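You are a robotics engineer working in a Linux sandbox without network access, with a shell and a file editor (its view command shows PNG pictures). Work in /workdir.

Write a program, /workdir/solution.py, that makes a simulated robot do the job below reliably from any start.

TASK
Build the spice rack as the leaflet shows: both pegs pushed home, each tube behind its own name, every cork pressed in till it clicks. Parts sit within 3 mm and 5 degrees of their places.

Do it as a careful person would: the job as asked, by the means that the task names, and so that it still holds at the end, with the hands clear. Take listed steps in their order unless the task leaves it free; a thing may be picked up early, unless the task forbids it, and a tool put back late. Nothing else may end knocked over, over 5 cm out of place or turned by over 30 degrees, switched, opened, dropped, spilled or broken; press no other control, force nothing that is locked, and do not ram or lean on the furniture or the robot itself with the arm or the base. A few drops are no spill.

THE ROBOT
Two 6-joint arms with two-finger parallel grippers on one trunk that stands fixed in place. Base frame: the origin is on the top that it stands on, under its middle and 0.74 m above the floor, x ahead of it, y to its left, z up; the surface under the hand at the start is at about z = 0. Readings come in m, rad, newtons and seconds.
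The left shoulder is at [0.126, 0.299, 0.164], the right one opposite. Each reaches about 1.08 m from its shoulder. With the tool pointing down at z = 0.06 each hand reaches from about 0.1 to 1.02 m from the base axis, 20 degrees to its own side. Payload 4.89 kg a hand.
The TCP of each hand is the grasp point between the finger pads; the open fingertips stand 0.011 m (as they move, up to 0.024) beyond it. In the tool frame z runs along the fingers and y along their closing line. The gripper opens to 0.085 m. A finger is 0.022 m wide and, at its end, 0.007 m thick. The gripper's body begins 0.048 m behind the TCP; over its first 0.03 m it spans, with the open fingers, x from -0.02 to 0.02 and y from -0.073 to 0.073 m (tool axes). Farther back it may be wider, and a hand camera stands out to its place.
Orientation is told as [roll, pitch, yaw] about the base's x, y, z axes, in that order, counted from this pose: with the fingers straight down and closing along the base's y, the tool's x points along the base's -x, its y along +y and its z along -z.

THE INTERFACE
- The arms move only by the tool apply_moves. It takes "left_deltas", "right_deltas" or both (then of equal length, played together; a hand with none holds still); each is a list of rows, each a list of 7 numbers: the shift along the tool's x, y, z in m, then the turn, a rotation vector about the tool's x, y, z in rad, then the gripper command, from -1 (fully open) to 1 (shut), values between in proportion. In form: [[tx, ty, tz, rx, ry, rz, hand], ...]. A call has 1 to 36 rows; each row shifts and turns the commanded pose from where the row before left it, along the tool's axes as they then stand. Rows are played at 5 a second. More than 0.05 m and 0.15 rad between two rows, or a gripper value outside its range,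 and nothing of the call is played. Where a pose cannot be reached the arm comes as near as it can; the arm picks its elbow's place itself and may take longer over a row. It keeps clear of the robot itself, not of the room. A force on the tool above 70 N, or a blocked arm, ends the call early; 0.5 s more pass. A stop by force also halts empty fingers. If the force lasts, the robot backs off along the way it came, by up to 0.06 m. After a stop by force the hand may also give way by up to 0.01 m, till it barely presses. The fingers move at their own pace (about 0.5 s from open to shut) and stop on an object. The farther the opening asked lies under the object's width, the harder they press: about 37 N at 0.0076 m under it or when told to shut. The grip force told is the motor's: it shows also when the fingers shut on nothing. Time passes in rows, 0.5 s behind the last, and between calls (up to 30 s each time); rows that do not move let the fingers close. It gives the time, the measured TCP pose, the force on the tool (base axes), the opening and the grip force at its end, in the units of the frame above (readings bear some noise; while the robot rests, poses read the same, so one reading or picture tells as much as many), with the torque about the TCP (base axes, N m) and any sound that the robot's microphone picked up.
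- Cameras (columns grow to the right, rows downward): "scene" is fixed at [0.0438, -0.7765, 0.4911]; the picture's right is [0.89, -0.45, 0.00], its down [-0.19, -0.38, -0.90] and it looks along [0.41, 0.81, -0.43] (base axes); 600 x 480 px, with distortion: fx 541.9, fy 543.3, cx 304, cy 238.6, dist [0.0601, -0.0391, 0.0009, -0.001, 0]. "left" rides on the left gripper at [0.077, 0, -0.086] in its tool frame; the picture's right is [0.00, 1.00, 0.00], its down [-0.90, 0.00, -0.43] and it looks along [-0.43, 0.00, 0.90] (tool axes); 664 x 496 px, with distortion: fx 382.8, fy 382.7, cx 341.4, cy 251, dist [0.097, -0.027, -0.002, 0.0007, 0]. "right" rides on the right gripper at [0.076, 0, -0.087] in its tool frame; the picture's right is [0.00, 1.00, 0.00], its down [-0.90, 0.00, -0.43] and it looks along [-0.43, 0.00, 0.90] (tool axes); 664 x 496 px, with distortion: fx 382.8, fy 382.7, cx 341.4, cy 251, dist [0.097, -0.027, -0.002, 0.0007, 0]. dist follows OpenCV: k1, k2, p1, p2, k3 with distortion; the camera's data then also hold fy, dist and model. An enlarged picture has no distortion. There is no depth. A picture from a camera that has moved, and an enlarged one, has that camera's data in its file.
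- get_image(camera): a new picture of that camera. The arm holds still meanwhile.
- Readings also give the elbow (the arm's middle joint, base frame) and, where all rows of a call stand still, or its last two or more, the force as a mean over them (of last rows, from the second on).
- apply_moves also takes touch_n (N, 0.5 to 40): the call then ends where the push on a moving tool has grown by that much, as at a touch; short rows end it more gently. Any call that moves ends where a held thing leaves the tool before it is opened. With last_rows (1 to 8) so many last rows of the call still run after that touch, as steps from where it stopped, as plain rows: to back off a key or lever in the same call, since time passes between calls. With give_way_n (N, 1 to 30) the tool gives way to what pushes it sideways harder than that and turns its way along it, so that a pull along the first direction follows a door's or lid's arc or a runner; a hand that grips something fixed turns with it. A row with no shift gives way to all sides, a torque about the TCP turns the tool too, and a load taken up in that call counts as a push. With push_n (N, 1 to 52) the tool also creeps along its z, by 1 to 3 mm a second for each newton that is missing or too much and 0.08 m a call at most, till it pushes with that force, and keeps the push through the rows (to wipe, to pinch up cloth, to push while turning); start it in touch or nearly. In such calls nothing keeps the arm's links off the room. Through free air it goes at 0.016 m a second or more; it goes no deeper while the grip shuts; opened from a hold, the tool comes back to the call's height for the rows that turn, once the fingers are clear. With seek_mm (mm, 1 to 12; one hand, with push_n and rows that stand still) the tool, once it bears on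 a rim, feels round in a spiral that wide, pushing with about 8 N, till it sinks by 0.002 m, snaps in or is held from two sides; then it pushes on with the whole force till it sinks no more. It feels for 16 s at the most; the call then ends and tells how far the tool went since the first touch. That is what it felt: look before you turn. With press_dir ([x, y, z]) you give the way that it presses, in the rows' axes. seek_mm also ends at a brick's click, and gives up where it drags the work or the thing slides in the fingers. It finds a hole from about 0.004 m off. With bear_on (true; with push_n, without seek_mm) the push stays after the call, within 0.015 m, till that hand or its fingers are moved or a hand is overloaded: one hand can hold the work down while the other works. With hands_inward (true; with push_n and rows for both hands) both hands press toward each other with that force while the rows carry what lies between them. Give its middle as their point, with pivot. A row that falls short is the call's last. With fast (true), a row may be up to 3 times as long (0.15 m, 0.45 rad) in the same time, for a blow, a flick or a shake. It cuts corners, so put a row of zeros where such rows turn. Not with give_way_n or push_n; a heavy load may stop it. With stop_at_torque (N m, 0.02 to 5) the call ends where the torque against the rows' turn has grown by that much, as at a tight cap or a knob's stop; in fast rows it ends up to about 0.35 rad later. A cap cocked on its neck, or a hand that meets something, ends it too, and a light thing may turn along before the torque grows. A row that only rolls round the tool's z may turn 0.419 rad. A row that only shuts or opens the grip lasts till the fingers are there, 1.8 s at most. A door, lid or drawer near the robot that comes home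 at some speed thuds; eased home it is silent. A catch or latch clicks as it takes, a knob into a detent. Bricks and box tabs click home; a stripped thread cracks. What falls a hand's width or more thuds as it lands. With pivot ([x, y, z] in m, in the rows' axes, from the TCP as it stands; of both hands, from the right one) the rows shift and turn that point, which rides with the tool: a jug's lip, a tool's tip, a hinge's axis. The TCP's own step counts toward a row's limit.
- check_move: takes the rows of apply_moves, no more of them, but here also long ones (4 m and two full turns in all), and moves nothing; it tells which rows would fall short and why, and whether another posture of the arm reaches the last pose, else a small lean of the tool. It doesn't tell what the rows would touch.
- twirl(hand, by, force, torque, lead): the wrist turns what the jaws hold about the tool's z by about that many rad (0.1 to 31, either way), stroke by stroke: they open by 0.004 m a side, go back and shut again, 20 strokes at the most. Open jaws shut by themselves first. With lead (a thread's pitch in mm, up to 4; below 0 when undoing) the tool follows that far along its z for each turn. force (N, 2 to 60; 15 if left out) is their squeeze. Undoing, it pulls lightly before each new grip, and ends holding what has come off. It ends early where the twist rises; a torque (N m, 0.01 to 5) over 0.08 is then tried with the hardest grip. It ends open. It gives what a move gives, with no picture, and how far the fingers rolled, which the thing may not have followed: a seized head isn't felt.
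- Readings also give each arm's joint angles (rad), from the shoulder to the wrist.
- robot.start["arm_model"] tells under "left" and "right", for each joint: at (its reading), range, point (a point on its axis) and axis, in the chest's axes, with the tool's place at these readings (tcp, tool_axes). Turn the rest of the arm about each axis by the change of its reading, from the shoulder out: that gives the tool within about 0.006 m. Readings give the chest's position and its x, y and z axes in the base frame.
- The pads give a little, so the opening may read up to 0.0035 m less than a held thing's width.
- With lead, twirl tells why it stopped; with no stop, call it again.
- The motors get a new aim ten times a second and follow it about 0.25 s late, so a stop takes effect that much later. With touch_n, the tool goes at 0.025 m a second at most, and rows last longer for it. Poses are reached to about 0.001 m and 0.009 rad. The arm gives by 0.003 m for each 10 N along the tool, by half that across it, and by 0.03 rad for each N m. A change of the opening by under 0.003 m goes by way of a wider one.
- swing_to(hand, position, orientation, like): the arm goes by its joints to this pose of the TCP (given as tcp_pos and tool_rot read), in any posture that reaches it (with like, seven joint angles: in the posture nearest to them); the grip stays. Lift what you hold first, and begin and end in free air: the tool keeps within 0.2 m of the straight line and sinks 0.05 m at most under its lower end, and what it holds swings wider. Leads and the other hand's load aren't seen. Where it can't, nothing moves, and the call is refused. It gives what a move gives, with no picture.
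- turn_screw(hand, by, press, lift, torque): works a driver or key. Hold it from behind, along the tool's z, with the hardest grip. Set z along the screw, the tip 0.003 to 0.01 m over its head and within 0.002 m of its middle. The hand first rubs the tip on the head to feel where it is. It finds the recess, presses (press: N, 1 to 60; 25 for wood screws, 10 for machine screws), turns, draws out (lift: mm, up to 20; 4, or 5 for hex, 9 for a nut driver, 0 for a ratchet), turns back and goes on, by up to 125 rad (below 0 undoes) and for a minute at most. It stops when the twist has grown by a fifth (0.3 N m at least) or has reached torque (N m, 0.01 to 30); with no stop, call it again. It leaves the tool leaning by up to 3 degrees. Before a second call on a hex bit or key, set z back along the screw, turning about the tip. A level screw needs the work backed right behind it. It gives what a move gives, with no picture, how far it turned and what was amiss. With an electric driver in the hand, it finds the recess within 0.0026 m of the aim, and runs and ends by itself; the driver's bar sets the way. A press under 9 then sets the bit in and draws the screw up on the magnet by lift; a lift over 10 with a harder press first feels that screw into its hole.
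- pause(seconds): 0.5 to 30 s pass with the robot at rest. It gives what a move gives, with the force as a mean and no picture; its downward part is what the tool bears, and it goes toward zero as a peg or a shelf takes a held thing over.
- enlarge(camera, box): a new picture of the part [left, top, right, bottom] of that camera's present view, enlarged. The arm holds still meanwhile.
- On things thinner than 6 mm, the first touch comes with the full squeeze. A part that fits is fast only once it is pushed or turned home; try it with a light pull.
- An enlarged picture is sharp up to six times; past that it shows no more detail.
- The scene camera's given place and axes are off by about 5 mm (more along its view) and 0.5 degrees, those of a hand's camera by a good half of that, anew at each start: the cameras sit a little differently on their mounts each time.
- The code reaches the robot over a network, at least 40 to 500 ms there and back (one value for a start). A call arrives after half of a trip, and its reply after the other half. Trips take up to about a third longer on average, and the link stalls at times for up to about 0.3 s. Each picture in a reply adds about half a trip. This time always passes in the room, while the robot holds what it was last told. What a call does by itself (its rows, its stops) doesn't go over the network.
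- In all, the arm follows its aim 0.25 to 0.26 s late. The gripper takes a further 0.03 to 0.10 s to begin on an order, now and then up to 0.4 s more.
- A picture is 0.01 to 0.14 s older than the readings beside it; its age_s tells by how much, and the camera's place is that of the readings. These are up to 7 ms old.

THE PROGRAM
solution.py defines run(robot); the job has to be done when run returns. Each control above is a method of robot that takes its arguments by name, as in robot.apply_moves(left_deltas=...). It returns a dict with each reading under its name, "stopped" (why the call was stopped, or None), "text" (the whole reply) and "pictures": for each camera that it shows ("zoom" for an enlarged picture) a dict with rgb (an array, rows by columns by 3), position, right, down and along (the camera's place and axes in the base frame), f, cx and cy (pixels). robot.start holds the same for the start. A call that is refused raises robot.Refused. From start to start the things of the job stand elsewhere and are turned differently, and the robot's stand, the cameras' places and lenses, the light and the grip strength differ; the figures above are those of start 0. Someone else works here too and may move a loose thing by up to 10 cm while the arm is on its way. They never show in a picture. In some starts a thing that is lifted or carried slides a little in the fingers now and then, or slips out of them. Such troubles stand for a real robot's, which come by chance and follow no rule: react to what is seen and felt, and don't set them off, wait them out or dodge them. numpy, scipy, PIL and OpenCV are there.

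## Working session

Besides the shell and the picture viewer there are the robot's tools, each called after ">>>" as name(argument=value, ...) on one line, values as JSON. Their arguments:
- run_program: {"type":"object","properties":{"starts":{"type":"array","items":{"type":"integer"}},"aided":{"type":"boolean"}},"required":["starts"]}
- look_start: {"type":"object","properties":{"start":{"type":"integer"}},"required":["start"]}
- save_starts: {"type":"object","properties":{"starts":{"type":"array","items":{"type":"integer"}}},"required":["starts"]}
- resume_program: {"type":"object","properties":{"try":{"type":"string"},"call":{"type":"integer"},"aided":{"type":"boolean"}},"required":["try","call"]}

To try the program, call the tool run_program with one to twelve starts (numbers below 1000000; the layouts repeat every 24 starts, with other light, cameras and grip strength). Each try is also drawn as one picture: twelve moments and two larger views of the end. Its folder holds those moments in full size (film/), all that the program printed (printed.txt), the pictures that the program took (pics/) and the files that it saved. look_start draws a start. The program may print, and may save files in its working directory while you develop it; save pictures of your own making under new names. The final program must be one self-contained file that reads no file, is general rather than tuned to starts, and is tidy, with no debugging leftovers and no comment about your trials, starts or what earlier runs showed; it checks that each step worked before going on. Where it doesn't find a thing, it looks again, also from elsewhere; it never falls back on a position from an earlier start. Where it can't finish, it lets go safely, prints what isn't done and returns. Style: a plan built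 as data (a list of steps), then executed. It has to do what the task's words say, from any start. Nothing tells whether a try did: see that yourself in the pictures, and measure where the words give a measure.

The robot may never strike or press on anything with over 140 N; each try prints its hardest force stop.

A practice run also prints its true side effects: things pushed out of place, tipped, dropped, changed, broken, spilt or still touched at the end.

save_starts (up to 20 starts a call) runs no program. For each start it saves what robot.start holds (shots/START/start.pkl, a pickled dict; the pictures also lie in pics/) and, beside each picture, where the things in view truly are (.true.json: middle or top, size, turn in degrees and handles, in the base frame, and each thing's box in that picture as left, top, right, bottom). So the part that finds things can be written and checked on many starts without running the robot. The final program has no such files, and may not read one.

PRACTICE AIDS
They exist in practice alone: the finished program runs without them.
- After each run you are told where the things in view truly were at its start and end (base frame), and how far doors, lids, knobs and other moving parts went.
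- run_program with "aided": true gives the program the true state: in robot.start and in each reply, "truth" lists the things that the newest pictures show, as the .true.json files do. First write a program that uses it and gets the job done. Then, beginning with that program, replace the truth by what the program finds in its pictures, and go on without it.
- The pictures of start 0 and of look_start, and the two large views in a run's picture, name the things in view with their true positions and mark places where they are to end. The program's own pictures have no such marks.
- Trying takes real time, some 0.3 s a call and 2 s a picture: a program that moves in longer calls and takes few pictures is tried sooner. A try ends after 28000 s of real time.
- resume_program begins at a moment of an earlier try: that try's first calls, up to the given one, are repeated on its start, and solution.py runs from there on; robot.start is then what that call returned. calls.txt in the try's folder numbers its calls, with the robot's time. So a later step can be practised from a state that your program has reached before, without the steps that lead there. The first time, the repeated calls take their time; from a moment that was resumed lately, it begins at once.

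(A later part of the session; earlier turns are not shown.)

View /workdir/dev/a.png

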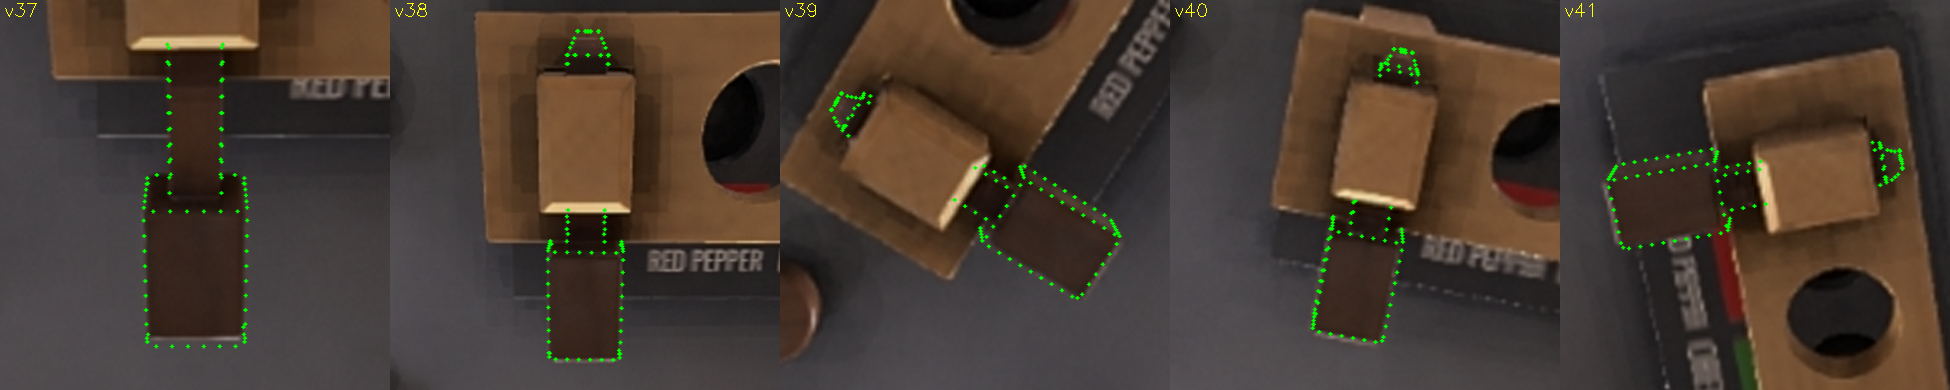

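```bash
cd /workdir; ls; ls dev; wc -l src/*.py; cat dev/build.sh; cat src/a_geom.py src/b_world.py
```

```text
dev
pics
runs
shots
solution.py
src
start0
a.png
b.png
b_with_pads.py.txt
build.sh
c1_with_pads.py.txt
cal0.npy
cmcheck.py
fitdims.py
kin.py
lib0.py
lib1.py
lib2.py
lint.py
m0.png
m1.png
m2.png
m3.png
mk.py
mont.py
mounts.pkl
off.py
ortho.py
rec.py
sum.py
t_drop.py
t_move.py
t_plan.py
t_survey.py
tiles.py
truth.pkl
truth.py
views.py
vis0.py
wrap.py
  182 src/a_geom.py
  210 src/b_world.py
  248 src/c1_edges.py
  213 src/c2_search.py
  232 src/d_arm.py
  218 src/e_plan.py
  440 src/f_cell.py
 1743 total
#!/bin/bash
cd /workdir; cat src/*.py > /tmp/core.py; python3 dev/lint.py /tmp/core.py
if [ "$1" = final ]; then cp /tmp/core.py solution.py; else (cat /tmp/core.py; echo; [ "$1" = drop ] && echo "DROP_TEST = True" || echo "DROP_TEST = False"; cat dev/wrap.py) > solution.py; fi
python3 -c "import ast;ast.parse(open('/workdir/solution.py').read())"; wc -l /tmp/core.py
"""Builds the spice rack of the leaflet with two arms and their hand cameras.

The table is surveyed, the hand cameras are calibrated on the plinth, and then the steps of
PLAN are carried out. Each step measures its part anew, plans its moves against a model of
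the table, and is checked by touch and by sight before the next one begins.
Lengths are in metres; a pose is a 4 x 4 matrix in the base frame.
"""
import re
from collections import Counter
from contextlib import suppress
from dataclasses import dataclass, field, replace
from functools import cache, cached_property
from itertools import product

import cv2
import numpy as np
from scipy.ndimage import gaussian_filter1d
from scipy.optimize import linear_sum_assignment
from scipy.spatial.distance import cdist
from scipy.spatial.transform import Rotation

MM = 0.001
HANDS = ("right", "left")


class Trouble(Exception):
    """A step did not go as meant; it may be tried again."""


class NoWay(Trouble):
    """An arm has no way to a pose, and has not moved."""


# ---------------------------------------------------------------- poses

def pose(position=(0, 0, 0), rotation=None):
    T = np.eye(4)
    T[:3, 3] = position
    if rotation is not None:
        T[:3, :3] = rotation
    return T


def turn(vector):
    return Rotation.from_rotvec(vector).as_matrix()


def flat(x=0.0, y=0.0, z=0.0, yaw=0.0):
    return pose((x, y, z), turn((0, 0, yaw)))


def nudged(T, step):
    """T shifted by step[:3] and turned about its own origin by step[3:], in base axes."""
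    return pose(T[:3, 3] + step[:3], turn(step[3:]) @ T[:3, :3])


def shifted(T, shift):
    return pose(T[:3, 3] + shift, T[:3, :3])


def raised(T, height):
    return shifted(T, (0, 0, height))


def difference(A, B):
    """The step that nudges pose B into pose A."""
    return np.r_[A[:3, 3] - B[:3, 3], Rotation.from_matrix(A[:3, :3] @ B[:3, :3].T).as_rotvec()]


def place(T, points):
    return np.asarray(points) @ T[:3, :3].T + T[:3, 3]


def heading(T):
    return np.arctan2(T[1, 0], T[0, 0])


def norm(v):
    return np.linalg.norm(v, axis=-1)


inv = np.linalg.inv
UP = np.array([0.0, 0.0, 1.0])
DOWN = pose(rotation=np.diag([-1.0, 1.0, -1.0]))


# ---------------------------------------------------------------- the robot's own shape

SHOULDER = np.array([0.06, -0.42, 0.164])
MIRROR = {"right": np.ones(3), "left": np.array([1.0, -1.0, 1.0])}
JOINT_LOW = np.array([-2.9, -1.6, 0.3, -1.1, 0.5, -2.98])
JOINT_HIGH = np.array([2.9, 1.9, 2.8, 4.7, 2.65, 2.98])
PARKED = np.array([1.4, -0.15, 0.6, 0.45, np.pi / 2, 1.4])
OPEN = 0.085


def forward(hand, q):
    """Tool poses for rows of joint angles, and the links as (from, to, radius, spheres)."""
    q1, q2, q3, q4, q5, q6 = np.atleast_2d(q).T[:, :, None]
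    out = np.hstack([np.cos(q1), np.sin(q1), 0 * q1])
    side = np.cross(UP, out)
    upper = np.sin(q2) * out + np.cos(q2) * UP
    fore = np.sin(q2 + q3) * out + np.cos(q2 + q3) * UP
    wrist = np.cos(q2 + q3 - q4) * out - np.sin(q2 + q3 - q4) * UP
    z = np.cross(side, wrist) * np.sin(q5) + side * np.cos(q5)
    x = -wrist * np.cos(q6) - np.cross(z, wrist) * np.sin(q6)
    base = SHOULDER + 0 * out
    elbow = base + 0.425 * upper + 0.007 * side
    first = elbow + 0.392 * fore
    second = first + 0.127 * side
    third = second + 0.1 * wrist
    links = [(base + 0.04 * side, base + 0.165 * side, 0.069, 4),
             (base + 0.138 * side + 0.05 * upper, base + 0.138 * side + 0.4 * upper, 0.052, 9),
             (elbow + 0.02 * side, elbow + 0.14 * side, 0.056, 4),
             (elbow + 0.04 * fore, first, 0.041, 10),
             (first - 0.02 * side, second, 0.042, 5),
             (second + 0.04 * wrist, third + 0.01 * wrist, 0.042, 3),
             (third - 0.02 * z, third + 0.06 * z, 0.042, 3)]
    m = MIRROR[hand]
    T = np.tile(np.eye(4), (len(q1), 1, 1))
    T[:, :3, :3] = np.stack([x, np.cross(z, x), z], axis=2) * m * m[:, None]
    T[:, :3, 3] = (third + 0.242 * z) * m
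    return T, [(a * m, b * m, radius, count) for a, b, radius, count in links]


def inverse(hand, poses):
    """Joint angles, elbow up, for tool poses; a row is NaN where the arm does not reach."""
    T, m = np.reshape(poses, (-1, 4, 4)), MIRROR[hand]
    x, z = T[:, :3, 0] * m, T[:, :3, 2] * m
    d = T[:, :3, 3] * m - 0.242 * z - SHOULDER
    with np.errstate(invalid="ignore"):
        q1 = np.arctan2(d[:, 1], d[:, 0]) - np.arcsin(0.134 / np.hypot(d[:, 0], d[:, 1]))
        out = np.stack([np.cos(q1), np.sin(q1), 0 * q1], axis=1)
        pitch = np.arctan2(-(z * out).sum(1), -z[:, 2])
        wrist = np.cos(pitch)[:, None] * out - np.sin(pitch)[:, None] * UP
        d = d - 0.1 * wrist
        far, high = (d * out).sum(1), d[:, 2]
        q3 = np.arccos((far ** 2 + high ** 2 - 0.425 ** 2 - 0.392 ** 2) / (2 * 0.425 * 0.392))
        q2 = np.arctan2(far, high) - np.arctan2(0.392 * np.sin(q3), 0.425 + 0.392 * np.cos(q3))
        q5 = np.arccos((z * np.cross(UP, out)).sum(1))
    q6 = np.arctan2(-(x * np.cross(z, wrist)).sum(1), -(x * wrist).sum(1))
    return np.stack([q1, q2, q3, q2 + q3 - pitch, q5, q6], axis=1)


def fingertip(gap):
    """How far the fingertips stand beyond the TCP at this opening."""
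    return 0.024 - 0.0572 * (1 - np.sqrt(1 - ((gap / 2 - 0.005) / 0.0572) ** 2))


def gripper_spheres(gap):
    """Rows of x, y, z and radius in the tool frame: body, camera and fingers."""
    half, tip = gap / 2 / MM, fingertip(gap) / MM
    balls = [(0, 0, -150, 42), (0, 0, -120, 43), (0, 0, -88, 41), (-38, 0, -100, 24),
             (50, 0, -118, 24), (81, 0, -98, 32)]
    for s in (-1, 1):
        balls += [(0, s * 48, -72, 22), (0, s * (34 + half / 2), -52, 18)]
        for x in (-7, 0, 7):
            balls += [(x, s * (half + 4), tip - back, 4.3) for back in (4, 11, 18, 25)]
        for x in (-6, 6):
            balls += [(x, s * (half + 8), tip - 33, 8), (x, s * (half + 17), tip - 49, 13)]
    return np.array(balls) * MM


def arm_spheres(hand, q, riders):
    """Centres (poses, spheres, 3) and radii of the arm's links, then of what rides on the tool."""
    T, links = forward(hand, q)
    centres = [np.linspace(a, b, count, axis=1) for a, b, _, count in links]
    radii = [np.full(count, radius) for _, _, radius, count in links]
    centres.append(np.einsum("nij,kj->nki", T[:, :3, :3], riders[:, :3]) + T[:, None, :3, 3])
    return np.concatenate(centres, axis=1), np.concatenate(radii + [riders[:, 3]])


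def column(start, end, radius, count):
    return np.c_[np.linspace(start, end, count), np.full(count, radius)]


UPPER_ARM, WRIST = 13, 27  # where, among the spheres, the one ends and the other begins
TRUNK = np.vstack([column((0, 0, 0.08), (-0.13, 0, 0.9), 0.026, 30),
                   column((-0.07, 0, 0.05), (0.02, 0, 0.05), 0.05, 4),
                   column((0, 0, 0.01), (-0.12, 0, 0.93), 0.055, 2)])
FEET = {hand: column((0.06, -0.42 * m[1], 0.02), (0.06, -0.42 * m[1], 0.185), 0.064, 6)
        for hand, m in MIRROR.items()}


# ---------------------------------------------------------------- the things on the table

def solid(centre, half, radius=0.0):
    """An upright box in mm, grown sideways by radius: a cylinder if it has no width."""
    return np.r_[centre, half, radius] * MM


def segment(a, b):
    """Rows of point and direction along a straight edge given in mm."""
    a, b = np.array(a, float), np.array(b, float)
    length = norm(b - a)
    count = int(np.clip(length / 2.5, 3, 50))
    along = np.tile((b - a) / length, (count, 1))
    return np.c_[(a + along * np.linspace(1.5, length - 1.5, count)[:, None]) * MM, along]


def rectangle(centre, half):
    """The edges of a rectangle whose half size is 0 along one axis."""
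    u, v = np.diag(half)[np.nonzero(half)]
    corners = np.array(centre) + [-u - v, u - v, u + v, v - u]
    return np.vstack([segment(corners[i - 1], corners[i]) for i in range(4)])


def circle(centre, radius):
    angle = np.linspace(0, 2 * np.pi, 24, endpoint=False)
    out = np.c_[np.cos(angle), np.sin(angle), 0 * angle]
    return np.c_[(centre + radius * out) * MM, np.cross(UP, out)]


def ring(z, radius, up=0):
    """Rows of point and normal round a cylinder, or on a face that looks up (1) or down (-1)."""
    rows = circle((0, 0, z), radius)
    return np.c_[rows[:, :3], np.cross(rows[:, 3:], UP) * (up == 0) + up * UP]


POCKETS = np.arange(-120, 121, 40)
ROW, ENDS = 10.5, (-158, 158)
PATCHES = [((x, -14.5, 24), (17.2, 6.5, 0)) for x in POCKETS]
LABEL_RIMS = [(z, 12.6) for z in (23, 59.2, 97.7, 108.2)]
SOLIDS = {
    "plinth": [solid((0, 0, 12), (180, 42.5, 12))],
    "rail": [solid((0, 0, 7), (180, 22, 7))],
    "upright": [solid((0, 0, 7), (9, 15, 7)), solid((0, 0, 40), (9, 22, 26)),
                solid((0, 0, 81.5), (9, 12, 15.5)), solid((0, 0, 99), (6.35, 9.25, 2))],
    "peg": [solid((0, -20, 0), (7.9, 11.8, 7.7)), solid((0, 9.9, 0), (4, 18.1, 4))],
    "tube": [solid((0, 0, 66.5), (0, 0, 63), 12.5)],
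    "cork": [solid((0, 0, 18.5), (0, 0, 6.5), 12.85), solid((0, 0, 7.5), (0, 0, 4.5), 9.5),
             solid((0, 0, 1.5), (0, 0, 1.5), 8)],
    "holder": [solid((0, 0, 14), (104.5, 52, 14))],
    "block": [solid((0, 0, 11), (65, 35, 11))],
    "leaflet": [solid((0, 150, -0.5), (210, 150, 0.5))],
}
MARKS = {
    "plinth": [rectangle(*patch) for patch in PATCHES] + [circle((x, ROW, 24), 13.25) for x in POCKETS],
    "rail": [circle((x, 0, 14), 13.45) for x in POCKETS] + [rectangle((x, 0, 14), (9.6, 12.5, 0)) for x in ENDS],
    "upright": [rectangle((0, y, 84.5), (4.5, 0, 4.5)) for y in (-12, 12)],
    "peg": [rectangle((0, 32, 0), (2, 0, 2))] + [segment((4 * x, 28, 4), (2 * x, 32, 2)) for x in (-1, 1)],
    "tube": [circle((0, 0, z), r) for z, r in ((3.5, 12.4), *LABEL_RIMS, (129.8, 11.8))],
    "cork": [circle((0, 0, z), r) for z, r in ((0, 7.8), (12, 12.85), (25, 12.7))],
    "block": [rectangle((x, 0, 22), (10, 16, 0)) for x in (-35, 35)],
}
ROUND = ("tube", "cork")  # their rims are rounded, and are given as marks
CORK_SKIN = np.vstack([ring(-0.1, 4, -1), ring(6, 9.6), ring(18.5, 13), ring(25.1, 8, 1), ring(25.1, 3, 1)])
LABEL_SKIN = np.vstack([ring(z, 12.6) for z in (28, 54, 101, 104)])
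LOAD_SPHERES = {
    "rail": np.vstack([column((-168, y, 7), (168, y, 7), 14, 18) for y in (-11, 11)]) * MM,
    "upright": np.vstack([column((0, y, 10), (0, y, 60), 14, 4) for y in (-11, 11)]) * MM,
    "peg": column((0, -24, 0), (0, 26, 0), 10, 5) * MM,
    "tube": column((0, 0, 10), (0, 0, 100), 14, 7) * MM,
    "cork": column((0, 0, 10), (0, 0, 16), 14, 2) * MM,
}


@dataclass(eq=False)
class Thing:
    kind: str
    T: np.ndarray
    name: str = ""
    built: bool = False
    failures: Counter = field(default_factory=Counter)  # by hand
    close_ups: list = field(default_factory=list)  # views of it as it lies now
    way_out: np.ndarray = field(default_factory=lambda: 0.03 * UP)  # the shift that takes it off its place

    @property
    def points(self):
        return place(self.T, fixed_edges(self.kind)[:, :3])

    @property
    def middle(self):
        points = fixed_edges(self.kind)[:, :3]
        return place(self.T, (points.min(axis=0) + points.max(axis=0)) / 2)

    @property
    def top(self):
        return self.points[:, 2].max()

    @property
    def foot(self):
        return np.r_[self.middle[:2], self.points[:, 2].min()]


@cache
def fixed_edges(kind):
    """The edges of a kind's solids, but for those where two solids join, and its marks."""
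    rows = list(MARKS.get(kind, []))
    for s in [] if kind in ROUND else SOLIDS[kind]:
        centre, half = s[:3] / MM, s[3:6] / MM
        ends = [centre - half * UP, centre + half * UP]
        corners = half * [(1, 1, 0), (1, -1, 0), (-1, 1, 0), (-1, -1, 0)]
        edges = np.vstack([rectangle(end, half * [1, 1, 0]) for end in ends]
                          + [segment(ends[0] + c, ends[1] + c) for c in corners if half[2] > 2])
        rows.append(edges[distance_from([o for o in SOLIDS[kind] if o is not s], edges[:, :3]) > 0.1 * MM])
    return np.vstack(rows)


def outline(kind, eye):
    """Rows of point and direction along all edges of a kind, as seen from eye in its frame."""
    rows = [fixed_edges(kind)]
    for _, _, z, _, _, half, radius in np.array(SOLIDS[kind]) / MM:
        if 0 < radius < norm(eye[:2]) / MM:
            for side in (-1, 1):
                angle = np.arctan2(eye[1], eye[0]) + side * np.arccos(radius * MM / norm(eye[:2]))
                x, y = radius * np.cos(angle), radius * np.sin(angle)
                rows.append(segment((x, y, z - half), (x, y, z + half)))
    return np.vstack(rows)


def distance_from(solids, points):
    nearest = np.full(points.shape[:-1], 1.0)
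    for s in solids:
        d = np.abs(points - s[:3]) - s[3:6]
        aside = np.hypot(np.maximum(d[..., 0], 0), np.maximum(d[..., 1], 0)) - s[6]
        nearest = np.minimum(nearest, np.hypot(np.maximum(aside, 0), np.maximum(d[..., 2], 0)))
    return nearest


def distance_to(things, points):
    """Distance from each point to the nearest of the things."""
    nearest = np.full(points.shape[:-1], 1.0)
    for thing in things:
        local = (points - thing.T[:3, 3]) @ thing.T[:3, :3]
        nearest = np.minimum(nearest, distance_from(SOLIDS[thing.kind], local))
    return nearest


def sphere_gaps(centres, radii, others):
    d = cdist(centres.reshape(-1, 3), others[:, :3]) - others[:, 3]
    return d.min(axis=1).reshape(centres.shape[:-1]) - radii


WALL_MARGIN = np.array([0.05, 0.01])  # a window frame and sill stand out of the front wall


class Table:
    """What is known to stand on the table, and how much room it leaves an arm."""

    def __init__(self):
        self.things, self.forgotten = [], []
        self.last_seen = None  # where a thing that is missed now was last
        self.low, self.high = np.array([0.02, -0.6]), np.array([0.74, 0.59])

    def all(self, kind):
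        return [t for t in self.things if t.kind == kind]

    def named(self, name):
        return next((t for t in self.things if t.name == name), None)

    def parts_for(self, step):
        """The part that has the step's name, or else one that lies on the rack, or else any nameless one."""
        parts = self.all(step.kind)
        free = [t for t in parts if not t.name]
        return [t for t in parts if t.name == step.name] or [t for t in free if t.middle[2] > 0.1] or free

    @property
    def anchor(self):
        """The part of the rack by which its place is best measured."""
        return self.named("rail") or self.named("plinth")

    def move_rack(self, part, T):
        """Moves all that is built as one body, so that this part of it comes to pose T."""
        change = T @ inv(part.T)
        for thing in self.things:
            if thing.built:
                thing.T = change @ thing.T

    def forget(self, thing):
        self.things.remove(thing)
        self.forgotten.append(thing)
        self.last_seen = thing.middle

    def doubts(self, thing):
        """How often a thing of this kind was taken to be at this place, and then missed."""
        return sum(t.kind == thing.kind and norm(t.middle - thing.middle) < 0.015 for t in self.forgotten)

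    def room(self, hand, q, riders, other_arm, ignore=()):
        """Per pose and sphere: the distance to the things, and the room to spare to the robot."""
        lawful = ((q > JOINT_LOW) & (q < JOINT_HIGH)).all(axis=1)
        centres, radii = arm_spheres(hand, np.where(lawful[:, None], q, PARKED), riders)
        things = distance_to([t for t in self.things if t not in ignore], centres)
        walls = (self.high - WALL_MARGIN - centres[..., :2]).min(axis=2)
        things = np.minimum(np.minimum(things, walls), centres[..., 2]) - radii
        robot = np.minimum(sphere_gaps(centres, radii, TRUNK) - 0.005,
                           sphere_gaps(centres, radii, other_arm) - 0.024)
        own = norm(centres[:, WRIST:, None] - centres[:, None, :UPPER_ARM]) - radii[:UPPER_ARM]
        own = np.minimum(own.min(axis=2), sphere_gaps(centres[:, WRIST:], 0, FEET[hand]))
        robot[:, WRIST:] = np.minimum(robot[:, WRIST:], own - radii[WRIST:] - 0.028)
        robot[~lawful] = -1.0
        return things, robot
```

```bash
cd /workdir; cat src/c1_edges.py src/c2_search.py
```

```text
# ---------------------------------------------------------------- pictures and edge fitting

def grain_of(tone):
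    """Cosine and sine of twice the angle of the edge's normal at each pixel; 0 off edges."""
    smooth = cv2.GaussianBlur(tone, (0, 0), 1.0)
    slope = np.gradient(smooth, axis=1) + 1j * np.gradient(smooth, axis=0)
    grain = (slope ** 2).sum(axis=2) / ((np.abs(slope) ** 2).sum(axis=2) + 0.02 ** 2)
    return np.dstack([grain.real, grain.imag]).astype(np.float32)


class View:
    """One picture of a hand camera, with what is needed to compare a model with it."""

    def __init__(self, picture, arm, robot_spheres):
        self.arm, self.lens = arm, picture
        self.given = pose(picture["position"], np.c_[picture["right"], picture["down"], picture["along"]])
        self.rgb = picture["rgb"].astype(np.float32)
        self.size = np.array(self.rgb.shape[1::-1])
        red, green, blue = np.moveaxis(np.log(self.rgb + 12), 2, 0)
        self.tone = np.dstack([(red + green + blue) / 3, red - blue, green - (red + blue) / 2])
        self.grain = grain_of(self.tone)
        self.robot_depth = self.depth_of(robot_spheres)

    @property
    def T(self):
        return self.given @ pose(self.arm.mount[:3], turn(self.arm.mount[3:]))

    @property
    def eye(self):
        return self.T[:3, 3]

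    @cached_property
    def table_tone(self):
        points = np.mgrid[0.05:0.7:0.01, -0.48:0.58:0.01, 0:1].reshape(3, -1).T
        return np.median(sample(self.tone, self.project(points[self.shows(points)])), axis=0)

    def depth_of(self, spheres):
        """Distance to the nearest sphere along the ray of every fourth pixel."""
        lens = self.lens
        matrix = np.array([[lens["f"], 0, lens["cx"]], [0, lens["fy"], lens["cy"]], [0, 0, 1]])
        pixels = np.dstack(np.meshgrid(*(np.arange(2.0, n + 2, 4) for n in self.size)))
        rays = cv2.undistortPoints(pixels.reshape(-1, 1, 2), matrix, np.array(lens["dist"]))[:, 0]
        rays = np.c_[rays, np.ones(len(rays))]
        rays /= norm(rays)[:, None]
        depth = np.full(len(rays), 9.0)
        for centre, radius in zip(place(inv(self.given), spheres[:, :3]), spheres[:, 3]):
            if norm(centre) > radius + 0.02:
                along = rays @ centre
                hit = (along > 0) & (centre @ centre - along ** 2 < radius ** 2)
                depth[hit] = np.minimum(depth[hit], along[hit])
        return cv2.erode(depth.reshape(pixels.shape[:2]), np.ones((3, 3)))

    def project(self, points):
        lens, T = self.lens, self.T
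        d = (points - T[:3, 3]) @ T[:3, :3]
        x, y = (np.clip(d[..., i] / np.maximum(d[..., 2], 1e-6), -1.4, 1.4) for i in (0, 1))
        k1, k2, p1, p2, k3 = lens["dist"]
        r2 = np.minimum(x * x + y * y, 1.5)
        scale = 1 + r2 * (k1 + r2 * (k2 + r2 * k3))
        return np.stack([lens["f"] * (x * scale + 2 * p1 * x * y + p2 * (r2 + 2 * x * x)) + lens["cx"],
                         lens["fy"] * (y * scale + p1 * (r2 + 2 * y * y) + 2 * p2 * x * y) + lens["cy"]], -1)

    def shows(self, points):
        """Which points are in the picture and not behind the robot."""
        uv = self.project(points)
        u, v = np.moveaxis(np.clip(uv, 0, self.size - 1).astype(int) // 4, -1, 0)
        framed = ((uv > 5) & (uv < self.size - 6)).all(axis=-1)
        return framed & (norm(points - self.eye) < self.robot_depth[v, u])

    def pixels_per_metre(self, point):
        return self.lens["f"] / norm(point - self.eye)


def sample(image, uv):
    rows = uv.reshape(len(uv), -1, 2).astype(np.float32)
    found = cv2.remap(image, rows, None, cv2.INTER_LINEAR)
    return found.reshape(uv.shape[:-1] + image.shape[2:])


def hidden(things, eye, points):
    """Which points lie behind one of the things."""
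    blocked = np.zeros(len(points), bool)
    for thing in things:
        start = place(inv(thing.T), eye)
        ray = place(inv(thing.T), points) - start + 1e-9
        for s in SOLIDS[thing.kind]:
            o, half = start - s[:3], s[3:6] + [s[6], s[6], 0] - 0.3 * MM
            a, b = (-half - o) / ray, (half - o) / ray
            near, far = np.minimum(a, b).max(axis=1), np.maximum(a, b).min(axis=1)
            if s[6]:
                speed = (ray[:, :2] ** 2).sum(axis=1)
                middle = -ray[:, :2] @ o[:2] / speed
                chord = np.sqrt(np.maximum(middle ** 2 - (o[:2] @ o[:2] - half[0] ** 2) / speed, 0))
                near, far = np.maximum(near, middle - chord), np.minimum(far, middle + chord)
            blocked |= (near < far) & (near < 1) & (far > 0)
    return blocked


def visible_edges(thing, view, around):
    """The thing's edge points (own frame) that the view shows, their pixels and normals."""
    edges = outline(thing.kind, place(inv(thing.T), view.eye))
    points = place(thing.T, edges[:, :3])
    keep = view.shows(points)
    keep[keep] = ~hidden([t for t in around if t is not thing] + [thing], view.eye, points[keep])
    uv = view.project(points[keep])
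    along = view.project(place(thing.T, edges[keep, :3] + 0.1 * MM * edges[keep, 3:])) - uv
    return edges[keep, :3], uv, along[:, ::-1] * [1, -1] / (norm(along)[:, None] + 1e-12)


def agreement(grain, uv, normals):
    """From -1 to 1: how well edges at these pixels run as the normals say."""
    doubled = np.c_[normals[:, 0] ** 2 - normals[:, 1] ** 2, 2 * normals[:, 0] * normals[:, 1]]
    return (sample(grain, uv) * doubled).sum(axis=-1)


def facing(thing, skin, view, around):
    """Pixels of a thing's skin points, and how squarely each faces the view; 0 where it is not seen."""
    points, normals = place(thing.T, skin[:, :3]), skin[:, 3:] @ thing.T[:3, :3].T
    square = np.maximum(((view.eye - points) * normals).sum(axis=1), 0) / norm(view.eye - points)
    return view.project(points), square * (view.shows(points) & ~hidden([*around, thing], view.eye, points))


def off_colour(cork, view, around):
    """The share of a cork's skin that looks white or red, or has the pale plug and dark cap mixed up."""
    uv, square = facing(cork, CORK_SKIN, view, around)
    light, red, pale = (sample(view.tone, uv) - view.table_tone).T
    wrong = (red < 0.12) & (light > 0.35) | (red > 1.05) | (pale * np.sign(CORK_SKIN[:, 2] - 0.012) > 0.02)
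    return wrong @ square ** 2 / (square @ square + 1)


def support(thing, views, around):
    """How well the views bear the thing out; about 0 where there is nothing."""
    marks = [np.zeros(8)]
    for view in views:
        _, uv, normals = visible_edges(thing, view, around)
        if len(uv):
            wrong = max(0, off_colour(thing, view, around) - 0.15) if thing.kind == "cork" else 0
            marks.append(agreement(view.grain, uv, normals) - 0.7 * wrong)
    return float(np.concatenate(marks).mean())


def sweep(thing, views, freedom, around):
    """Moves the thing to the best pose on a grid over the first three rows of its freedom."""
    sights = [(view, *visible_edges(thing, view, around)) for view in views]
    sights = [sight for sight in sights if len(sight[1]) > 8]
    if not sights:
        return
    grain = max(1.2 * MM, 1.4 / max(sight[0].pixels_per_metre(thing.middle) for sight in sights))
    arms = outline(thing.kind, UP)[:, :3] @ thing.T[:3, :3].T
    reach = [norm(row[:3] + np.cross(row[3:], arms)).max() for row in freedom[:3]]
    axes = [np.linspace(-1, 1, 2 * min(int(r / grain), 12) + 1) * (r > grain) for r in reach]
    grid = np.stack(np.meshgrid(*axes), axis=-1).reshape(-1, len(axes))
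    steps = grid @ freedom[:3]
    turns = turn(steps[:, 3:]) @ thing.T[:3, :3]
    total, count = 0, 0
    for view, local, _, normals in sights:
        some = slice(None, None, len(local) * len(sights) // 400 + 1)
        points = np.einsum("nij,kj->nki", turns, local[some]) + (thing.T[:3, 3] + steps[:, :3])[:, None]
        blurred = cv2.GaussianBlur(view.grain, (0, 0), 0.6 * grain * view.pixels_per_metre(thing.middle))
        total = total + agreement(blurred, view.project(points), normals[some]).sum(axis=1)
        count += points.shape[1]
    thing.T = nudged(thing.T, steps[np.argmax(total / count - 0.02 * (grid ** 2).sum(axis=1))])


@dataclass
class Matches:
    """Edge points of a thing (own frame), and the pixels at which a view shows those edges."""
    thing: Thing
    view: View
    points: np.ndarray
    pixels: np.ndarray
    normals: np.ndarray  # metres per pixel
    weights: np.ndarray

    def misses(self):
        return ((self.view.project(place(self.thing.T, self.points)) - self.pixels) * self.normals).sum(axis=1)


def matches(thing, view, around, reach):
    """For each visible edge point, the nearest clear edge along its normal in the picture."""
    local, uv, normals = visible_edges(thing, view, around)
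    if len(uv) < 8:
        return []
    scale = view.pixels_per_metre(thing.middle)
    reach = max(1.5, reach * scale)
    offsets = np.arange(-reach - 2, reach + 2.01, 0.25)
    aside = normals[:, None, None, ::-1] * [1, -1] * np.linspace(-1.5, 1.5, 4)[:, None]
    colours = sample(view.rgb, uv[:, None, None] + normals[:, None, None] * offsets[:, None, None] + aside)
    colours = colours.mean(axis=2)
    slope = 4 * norm(gaussian_filter1d(colours, 3, axis=1, order=1)) / (colours.mean(axis=(1, 2))[:, None] + 20)
    peak = (slope > np.roll(slope, 1, axis=1)) & (slope >= np.roll(slope, -1, axis=1))
    peak &= np.abs(offsets) <= reach
    best = np.argmax(np.sqrt(slope) * peak * np.exp(-0.8 * (offsets / reach) ** 2), axis=1)
    strength = (slope * peak)[np.arange(len(best)), best]
    good = strength > 0.02
    pixels, weights = uv + normals * offsets[best, None], np.minimum(strength / 0.12, 1)
    return [Matches(thing, view, local[good], pixels[good], normals[good] / scale, weights[good])]


def least_squares(found, apply, size, tolerance):
    """Calls apply(x) with the x (prior: within 1) that lays the edges on their matches."""
    x = np.zeros(size)

    def misses(x):
        apply(x)
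        return np.concatenate([match.misses() for match in found])

    for _ in range(4 if found else 0):
        miss = misses(x)
        slope = np.array([misses(x + 1e-3 * e) - miss for e in np.eye(size)]) / 1e-3
        weight = np.concatenate([match.weights for match in found]) / (1 + (miss / tolerance) ** 2) / MM ** 2
        x = x - np.linalg.solve(slope * weight @ slope.T + np.eye(size), slope * weight @ miss + x)
    apply(x)


def fit(thing, views, freedom, around=()):
    """Moves the thing, within the rows of its freedom, onto its edges; returns its support."""
    around = [t for t in around if norm(t.middle - thing.middle) < 0.4]
    sweep(thing, views, freedom, around)
    for reach in (2 * MM, 1.2 * MM, 0.8 * MM):
        found, start = [match for view in views for match in matches(thing, view, around, reach)], thing.T
        least_squares(found, lambda x: setattr(thing, "T", nudged(start, x @ freedom)), len(freedom), reach / 3)
    return support(thing, views, around)


def sliding(distance, angle):
    """The freedom of a thing that lies on the table."""
    return np.diag([distance, distance, 0, 0, 0, angle])[[0, 1, 5]]


def calibrate(arm, plinth, views):
    """Finds how the arm's camera sits, and the plinth with it, from views all round the plinth."""
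    found, spread = [], np.repeat([5 * MM, 0.01], 3)
    for view in views:
        seen = Thing("plinth", plinth.T)
        if fit(seen, [view], sliding(0.014, 0.04)) > FOUND:
            found += [replace(match, thing=plinth) for match in matches(seen, view, [], 1.5 * MM)]
    for reach in (6 * MM, 1.5 * MM, 0.8 * MM):
        start, mount = plinth.T, arm.mount

        def apply(x):
            plinth.T, arm.mount = nudged(start, x[:3] @ sliding(0.02, 0.05)), mount + x[3:] * spread

        least_squares(found, apply, 9, reach / 3)
        found = [match for view in views for match in matches(plinth, view, [], 1.2 * MM)]
    return sum(support(plinth, [view], []) > 0.65 for view in views) >= 3


# ---------------------------------------------------------------- searching the table

FOUND, SURE = 0.45, 0.62  # of the support that views give a thing
CELL = 2.5 * MM


def tipped(height, x=0.0, y=0.0):
    return pose((0, 0, height * MM), turn(np.radians((x, y, 0))))


# Ways to rest: the pose, the range of its turn, and the heights at which its edges and its wood are sought.
RESTS = {
    "plinth": [(tipped(0), (0, 360), (24,), ())],
    "leaflet": [(tipped(4, x=60), (-120, -60), (4,), ())],
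    "holder": [(tipped(0), (0, 180), (28,), (26,))],
    "rail": [(tipped(0), (0, 180), (14,), (12,))],
    "block": [(tipped(0), (0, 180), (22,), (20,))],
    "upright": [(tipped(0), (0, 180), (66, 100), (45, 85)), (tipped(22, x=90), (0, 360), (35.5, 44), (30,)),
                (tipped(9, y=90), (0, 360), (18,), (16,))],
    "peg": [(tipped(8), (0, 360), (12, 16), (11,)), (tipped(32, x=90), (0, 90), (24, 60), (18, 45))],
    "cork": [(tipped(0), (0, 1), (25,), (22,)), (tipped(25.5, x=180), (0, 1), (13.5, 25.5), (10,)),
             (tipped(12.9, x=90), (0, 360), (13, 24), (15,)), (tipped(7.7, x=67), (0, 360), (14, 24), (15,))],
    "tube": [(tipped(0), (0, 1), (59, 108, 130), ()), (tipped(12.6, x=90), (0, 360), (12.6, 12.6, 24), ())],
}
PERCHES = ("plinth", "upright", "rail", "holder", "block")  # a dropped part may stay on these
SLOTS = [(27 * i, 29 if i % 2 == 0 else -29) for i in range(-3, 4)]


def silhouette(view, things):
    mask = np.zeros(view.rgb.shape[:2], np.uint8)
    corners = np.array([(x, y, z) for x in (-1, 1) for y in (-1, 1) for z in (-1, 1)])
    for thing in things:
        for s in SOLIDS[thing.kind]:
            points = s[:3] + corners * (s[3:6] + MM)
            if s[6]:
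                points = (points[:2, None] + circle((0, 0, 0), s[6] / MM)[:, :3]).reshape(-1, 3)
            points = np.linspace(points[:, None], points[None, ::len(points) // 8], 5).reshape(-1, 3)
            cv2.fillConvexPoly(mask, cv2.convexHull(view.project(place(thing.T, points)).astype(np.int32)), 1)
    return mask


def layer(views, masks, grid, by_edges):
    """A level cut through all views: how its edges run, or how far it has the colour of wood."""
    lowest, total, count = 1, 0, 0
    for view, mask in zip(views, masks):
        uv = view.project(grid)
        shown = (view.shows(grid) & (sample(mask, uv) == 0))[..., None]
        tone = sample(view.tone, uv) - view.table_tone
        value = grain_of(tone) if by_edges else np.clip(tone[..., 1:2] / 0.35, 0, 1)  # wood is red
        lowest, total, count = np.minimum(lowest, np.where(shown, value, 1)), total + value * shown, count + shown
    mean = total / np.maximum(count, 1)
    return mean if by_edges else (mean + lowest * (count > 0)) / 2


def pattern(kind, T, z, cells, by_edges):
    """What the layer at height z holds around a thing of this kind at pose T."""
    if by_edges:
        edges = outline(kind, place(inv(T), UP))
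        points, along = place(T, edges[:, :3]), edges[:, 3:] @ T[:3, :3].T
        level = np.abs(points[:, 2] - z) < 2 * MM
        doubled = np.c_[along[:, 0] ** 2 - along[:, 1] ** 2, -2 * along[:, 0] * along[:, 1]]
        kernel = np.zeros((2 * cells + 1, 2 * cells + 1, 2))
        np.add.at(kernel, tuple(np.round(points[level, :2] / CELL).astype(int).T + cells), doubled[level])
        return kernel / level.sum()
    span = np.arange(-cells, cells + 1) * CELL
    away = distance_from(SOLIDS[kind], place(inv(T), np.stack(np.meshgrid(span, span, z, indexing="ij"), -1)))
    inside, rim = away < 1.3 * MM, (away > 3 * MM) & (away < 9 * MM)
    return inside / inside.sum() - rim / rim.sum()


def candidates(kind, views, known, low, high, count, level=0):
    """Poses, resting at that level, at which the layers look most like the kind."""
    masks = [silhouette(view, [t for t in known if t.top > level + MM]) for view in views]
    xs, ys = (np.arange(a, b, CELL) for a, b in zip(low, high))
    radius = norm(fixed_edges(kind)[:, :3]).max()
    poses = []
    for rest, (first, last), edges, wood in RESTS[kind]:
        by_edges = level > 0 or not wood
        heights = np.array(edges if by_edges else wood) * MM
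        grids = [np.stack(np.meshgrid(xs, ys, level + z, indexing="ij"), -1)[:, :, 0] for z in heights]
        layers = np.dstack([layer(views, masks, grid, by_edges) for grid in grids]).astype(np.float32)
        peaks = []
        for yaw in np.arange(np.radians(first), np.radians(last), min(0.26, 8 * MM / radius)):
            kernels = np.dstack([pattern(kind, flat(yaw=yaw) @ rest, z, int(radius / CELL) + 5, by_edges)
                                 for z in heights])
            score = sum(cv2.filter2D(layers[..., i], -1, kernels[..., i], borderType=cv2.BORDER_CONSTANT)
                        for i in range(layers.shape[2])) / len(heights)
            tops = np.argwhere((score > 0.12) & (score == cv2.dilate(score, np.ones((7, 7)))))
            peaks += [(score[i, j], xs[i], ys[j], yaw) for i, j in tops]
        chosen = []
        for peak in sorted(peaks, reverse=True):
            if len(chosen) < count and not any(np.hypot(peak[1] - p[1], peak[2] - p[2]) < 0.015
                                               and np.cos(peak[3] - p[3]) > 0.7 for p in chosen):
                chosen.append(peak)
        poses += [flat(x, y, level, yaw) @ rest for _, x, y, yaw in chosen]
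    return poses


def lying_freedom(thing, distance):
    """How a thing on the table may be off: shifted, and turned by a little more at its ends."""
    radius = norm(fixed_edges(thing.kind)[:, :3] @ thing.T[:2, :3].T).max()
    on_end = thing.kind in ROUND and abs(thing.T[2, 2]) > 0.9
    return sliding(distance, 0 if on_end else min(0.45, 1.5 * distance / radius))


def overlaps(thing, others):
    return (distance_to(others, 0.85 * thing.points + 0.15 * thing.middle) == 0).mean() > 0.1


def restings(kind, spot, step):
    """Things of a kind in all ways to rest on a spot, turned in steps of so many degrees."""
    for rest, turns, *_ in RESTS[kind]:
        for yaw in np.radians(np.arange(*turns, step)):
            thing = Thing(kind, flat(yaw=yaw) @ rest)
            thing.T = shifted(thing.T, spot - thing.middle * [1, 1, 0])
            yield thing


def best_resting(thing, views, around):
    """The support and the pose of the way to rest in the thing's place that the views bear out best."""
    others = [t for t in around if t is not thing]
    guesses = [guess for guess in restings(thing.kind, thing.foot, 30) if not overlaps(guess, others)]
    rated = [(fit(guess, views, lying_freedom(guess, 0.008), others), guess.T) for guess in guesses]
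    return max(rated, key=lambda pair: pair[0], default=(0, None))


def cork_on(tube, views, known):
    """The support and the cork for the likeliest way in which one lies askew on a tube's mouth."""
    freedom, rated = np.diag([0.005, 0.005, 0.003, 0.2, 0.2, 0.2]), []
    spot = place(tube.T, (0, 0, 0.141))
    for tilt, yaw in product(range(20, 181, 32), np.radians(np.arange(0, 360, 30))):
        cork = Thing("cork", flat(yaw=yaw) @ tipped(0, x=tilt))
        cork.T = shifted(cork.T, spot - cork.middle)
        rated.append((fit(cork, views, freedom, known) * (cork.middle[2] > spot[2] - 4 * MM), cork))
    return max(rated, key=lambda pair: pair[0])


def woodiness(thing, views, known):
    """The share of the thing that has the colour of wood, where it is seen."""
    points, reds = 0.7 * thing.points + 0.3 * thing.middle, [[0]]
    for view in views:
        red = (sample(view.tone, view.project(points)) - view.table_tone)[:, 1]
        reds.append(red[view.shows(points) & ~hidden(known, view.eye, points)])
    return (np.concatenate(reds) > 0.12).mean()


def perched(kind, views, known):
    """Things of a kind, with their support, that two views or more show on top of the known ones."""
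    for base in [t for t in known if t.kind in PERCHES]:
        low, high = base.points.min(axis=0)[:2] - 0.05, base.points.max(axis=0)[:2] + 0.05
        for thing in (Thing(kind, T) for T in candidates(kind, views, known, low, high, 8, base.top)):
            if distance_to([base], thing.foot) < 0.02 and (kind == "tube" or woodiness(thing, views, known) > 0.6):
                score = fit(thing, views, lying_freedom(thing, 0.008), known)
                if sum(support(thing, [view], known) > FOUND for view in views) > 1:
                    yield score, thing


def search(kind, count, views, known, table):
    """Up to count things of a kind, not among the known, on the table or, once one is lost, on other things."""
    rated = list(perched(kind, views, known)) if any(t.kind == kind for t in table.forgotten) else []
    for T in candidates(kind, views, known, table.low, table.high, count + 4):
        thing = Thing(kind, T)
        freedom = sliding(0.02, 0.03) if kind == "leaflet" else lying_freedom(thing, 0.008)
        rated.append((fit(thing, views, freedom, known), thing))
    found = []
    for score, thing in sorted(rated, key=lambda pair: 0.06 * table.doubts(pair[1]) - pair[0]):
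        if len(found) < count and score > FOUND + 0.06 * table.doubts(thing) and not overlaps(thing, known + found):
            found.append(thing)
    return found


def tubes_in(holder, views, known):
    """The tubes that stand in the holder, whichever way round it is."""
    ways = [[Thing("tube", holder.T @ flat(yaw=yaw) @ flat(x * MM, y * MM, 8 * MM)) for x, y in SLOTS]
            for yaw in (0, np.pi)]
    tubes = max(ways, key=lambda way: sum(support(tube, views, known + way) for tube in way))
    tubes = [tube for tube in tubes if distance_to([t for t in known if t.kind == "tube"], tube.middle) > 0]
    return [tube for tube in tubes if fit(tube, views, sliding(0.003, 0)[:2], known + tubes) > FOUND]


def border(views, known, axis, near, far):
    """Where the table ends along an axis: the first long straight edge from near to far."""
    across = np.arange(0.1, 0.72, 0.01) if axis else np.arange(-0.5, 0.6, 0.015)
    for at in np.arange(near, far, np.sign(far - near) * 2 * MM):
        points = np.insert(np.c_[across, 0 * across], axis, at, axis=1)
        marks = [np.zeros(10)]
        for view in views:
            shown = points[view.shows(points) & ~hidden(known, view.eye, points)]
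            if len(shown):
                uv = view.project(shown)
                along = view.project(shown + MM * np.eye(3)[1 - axis]) - uv
                marks.append(agreement(view.grain, uv, along[:, ::-1] * [1, -1] / norm(along)[:, None]))
        if np.concatenate(marks).mean() > 0.6:
            return at
    return None


def colour(thing, skin, views, around):
    """The chroma of the thing's skin, against that of the table."""
    tones, weights = [], []
    for view in views:
        uv, square = facing(thing, skin, view, around)
        tones.append((sample(view.tone, uv) - view.table_tone)[:, 1:])
        weights.append(square ** 2 * np.where(sample(view.rgb, uv).max(axis=1) < 245, 1, 0.02) + 1e-9)
    chroma = np.average(np.vstack(tones), axis=0, weights=np.concatenate(weights))
    return chroma / (norm(chroma) + 0.15)


def patch_colours(plinth, views, around):
    spots = np.array([(x, y, 0) for x in (-10, 0, 10) for y in (-2, 2)])
    return np.array([colour(plinth, np.c_[(at + spots) * MM, UP + 0 * spots], views, around) for at, _ in PATCHES])
```

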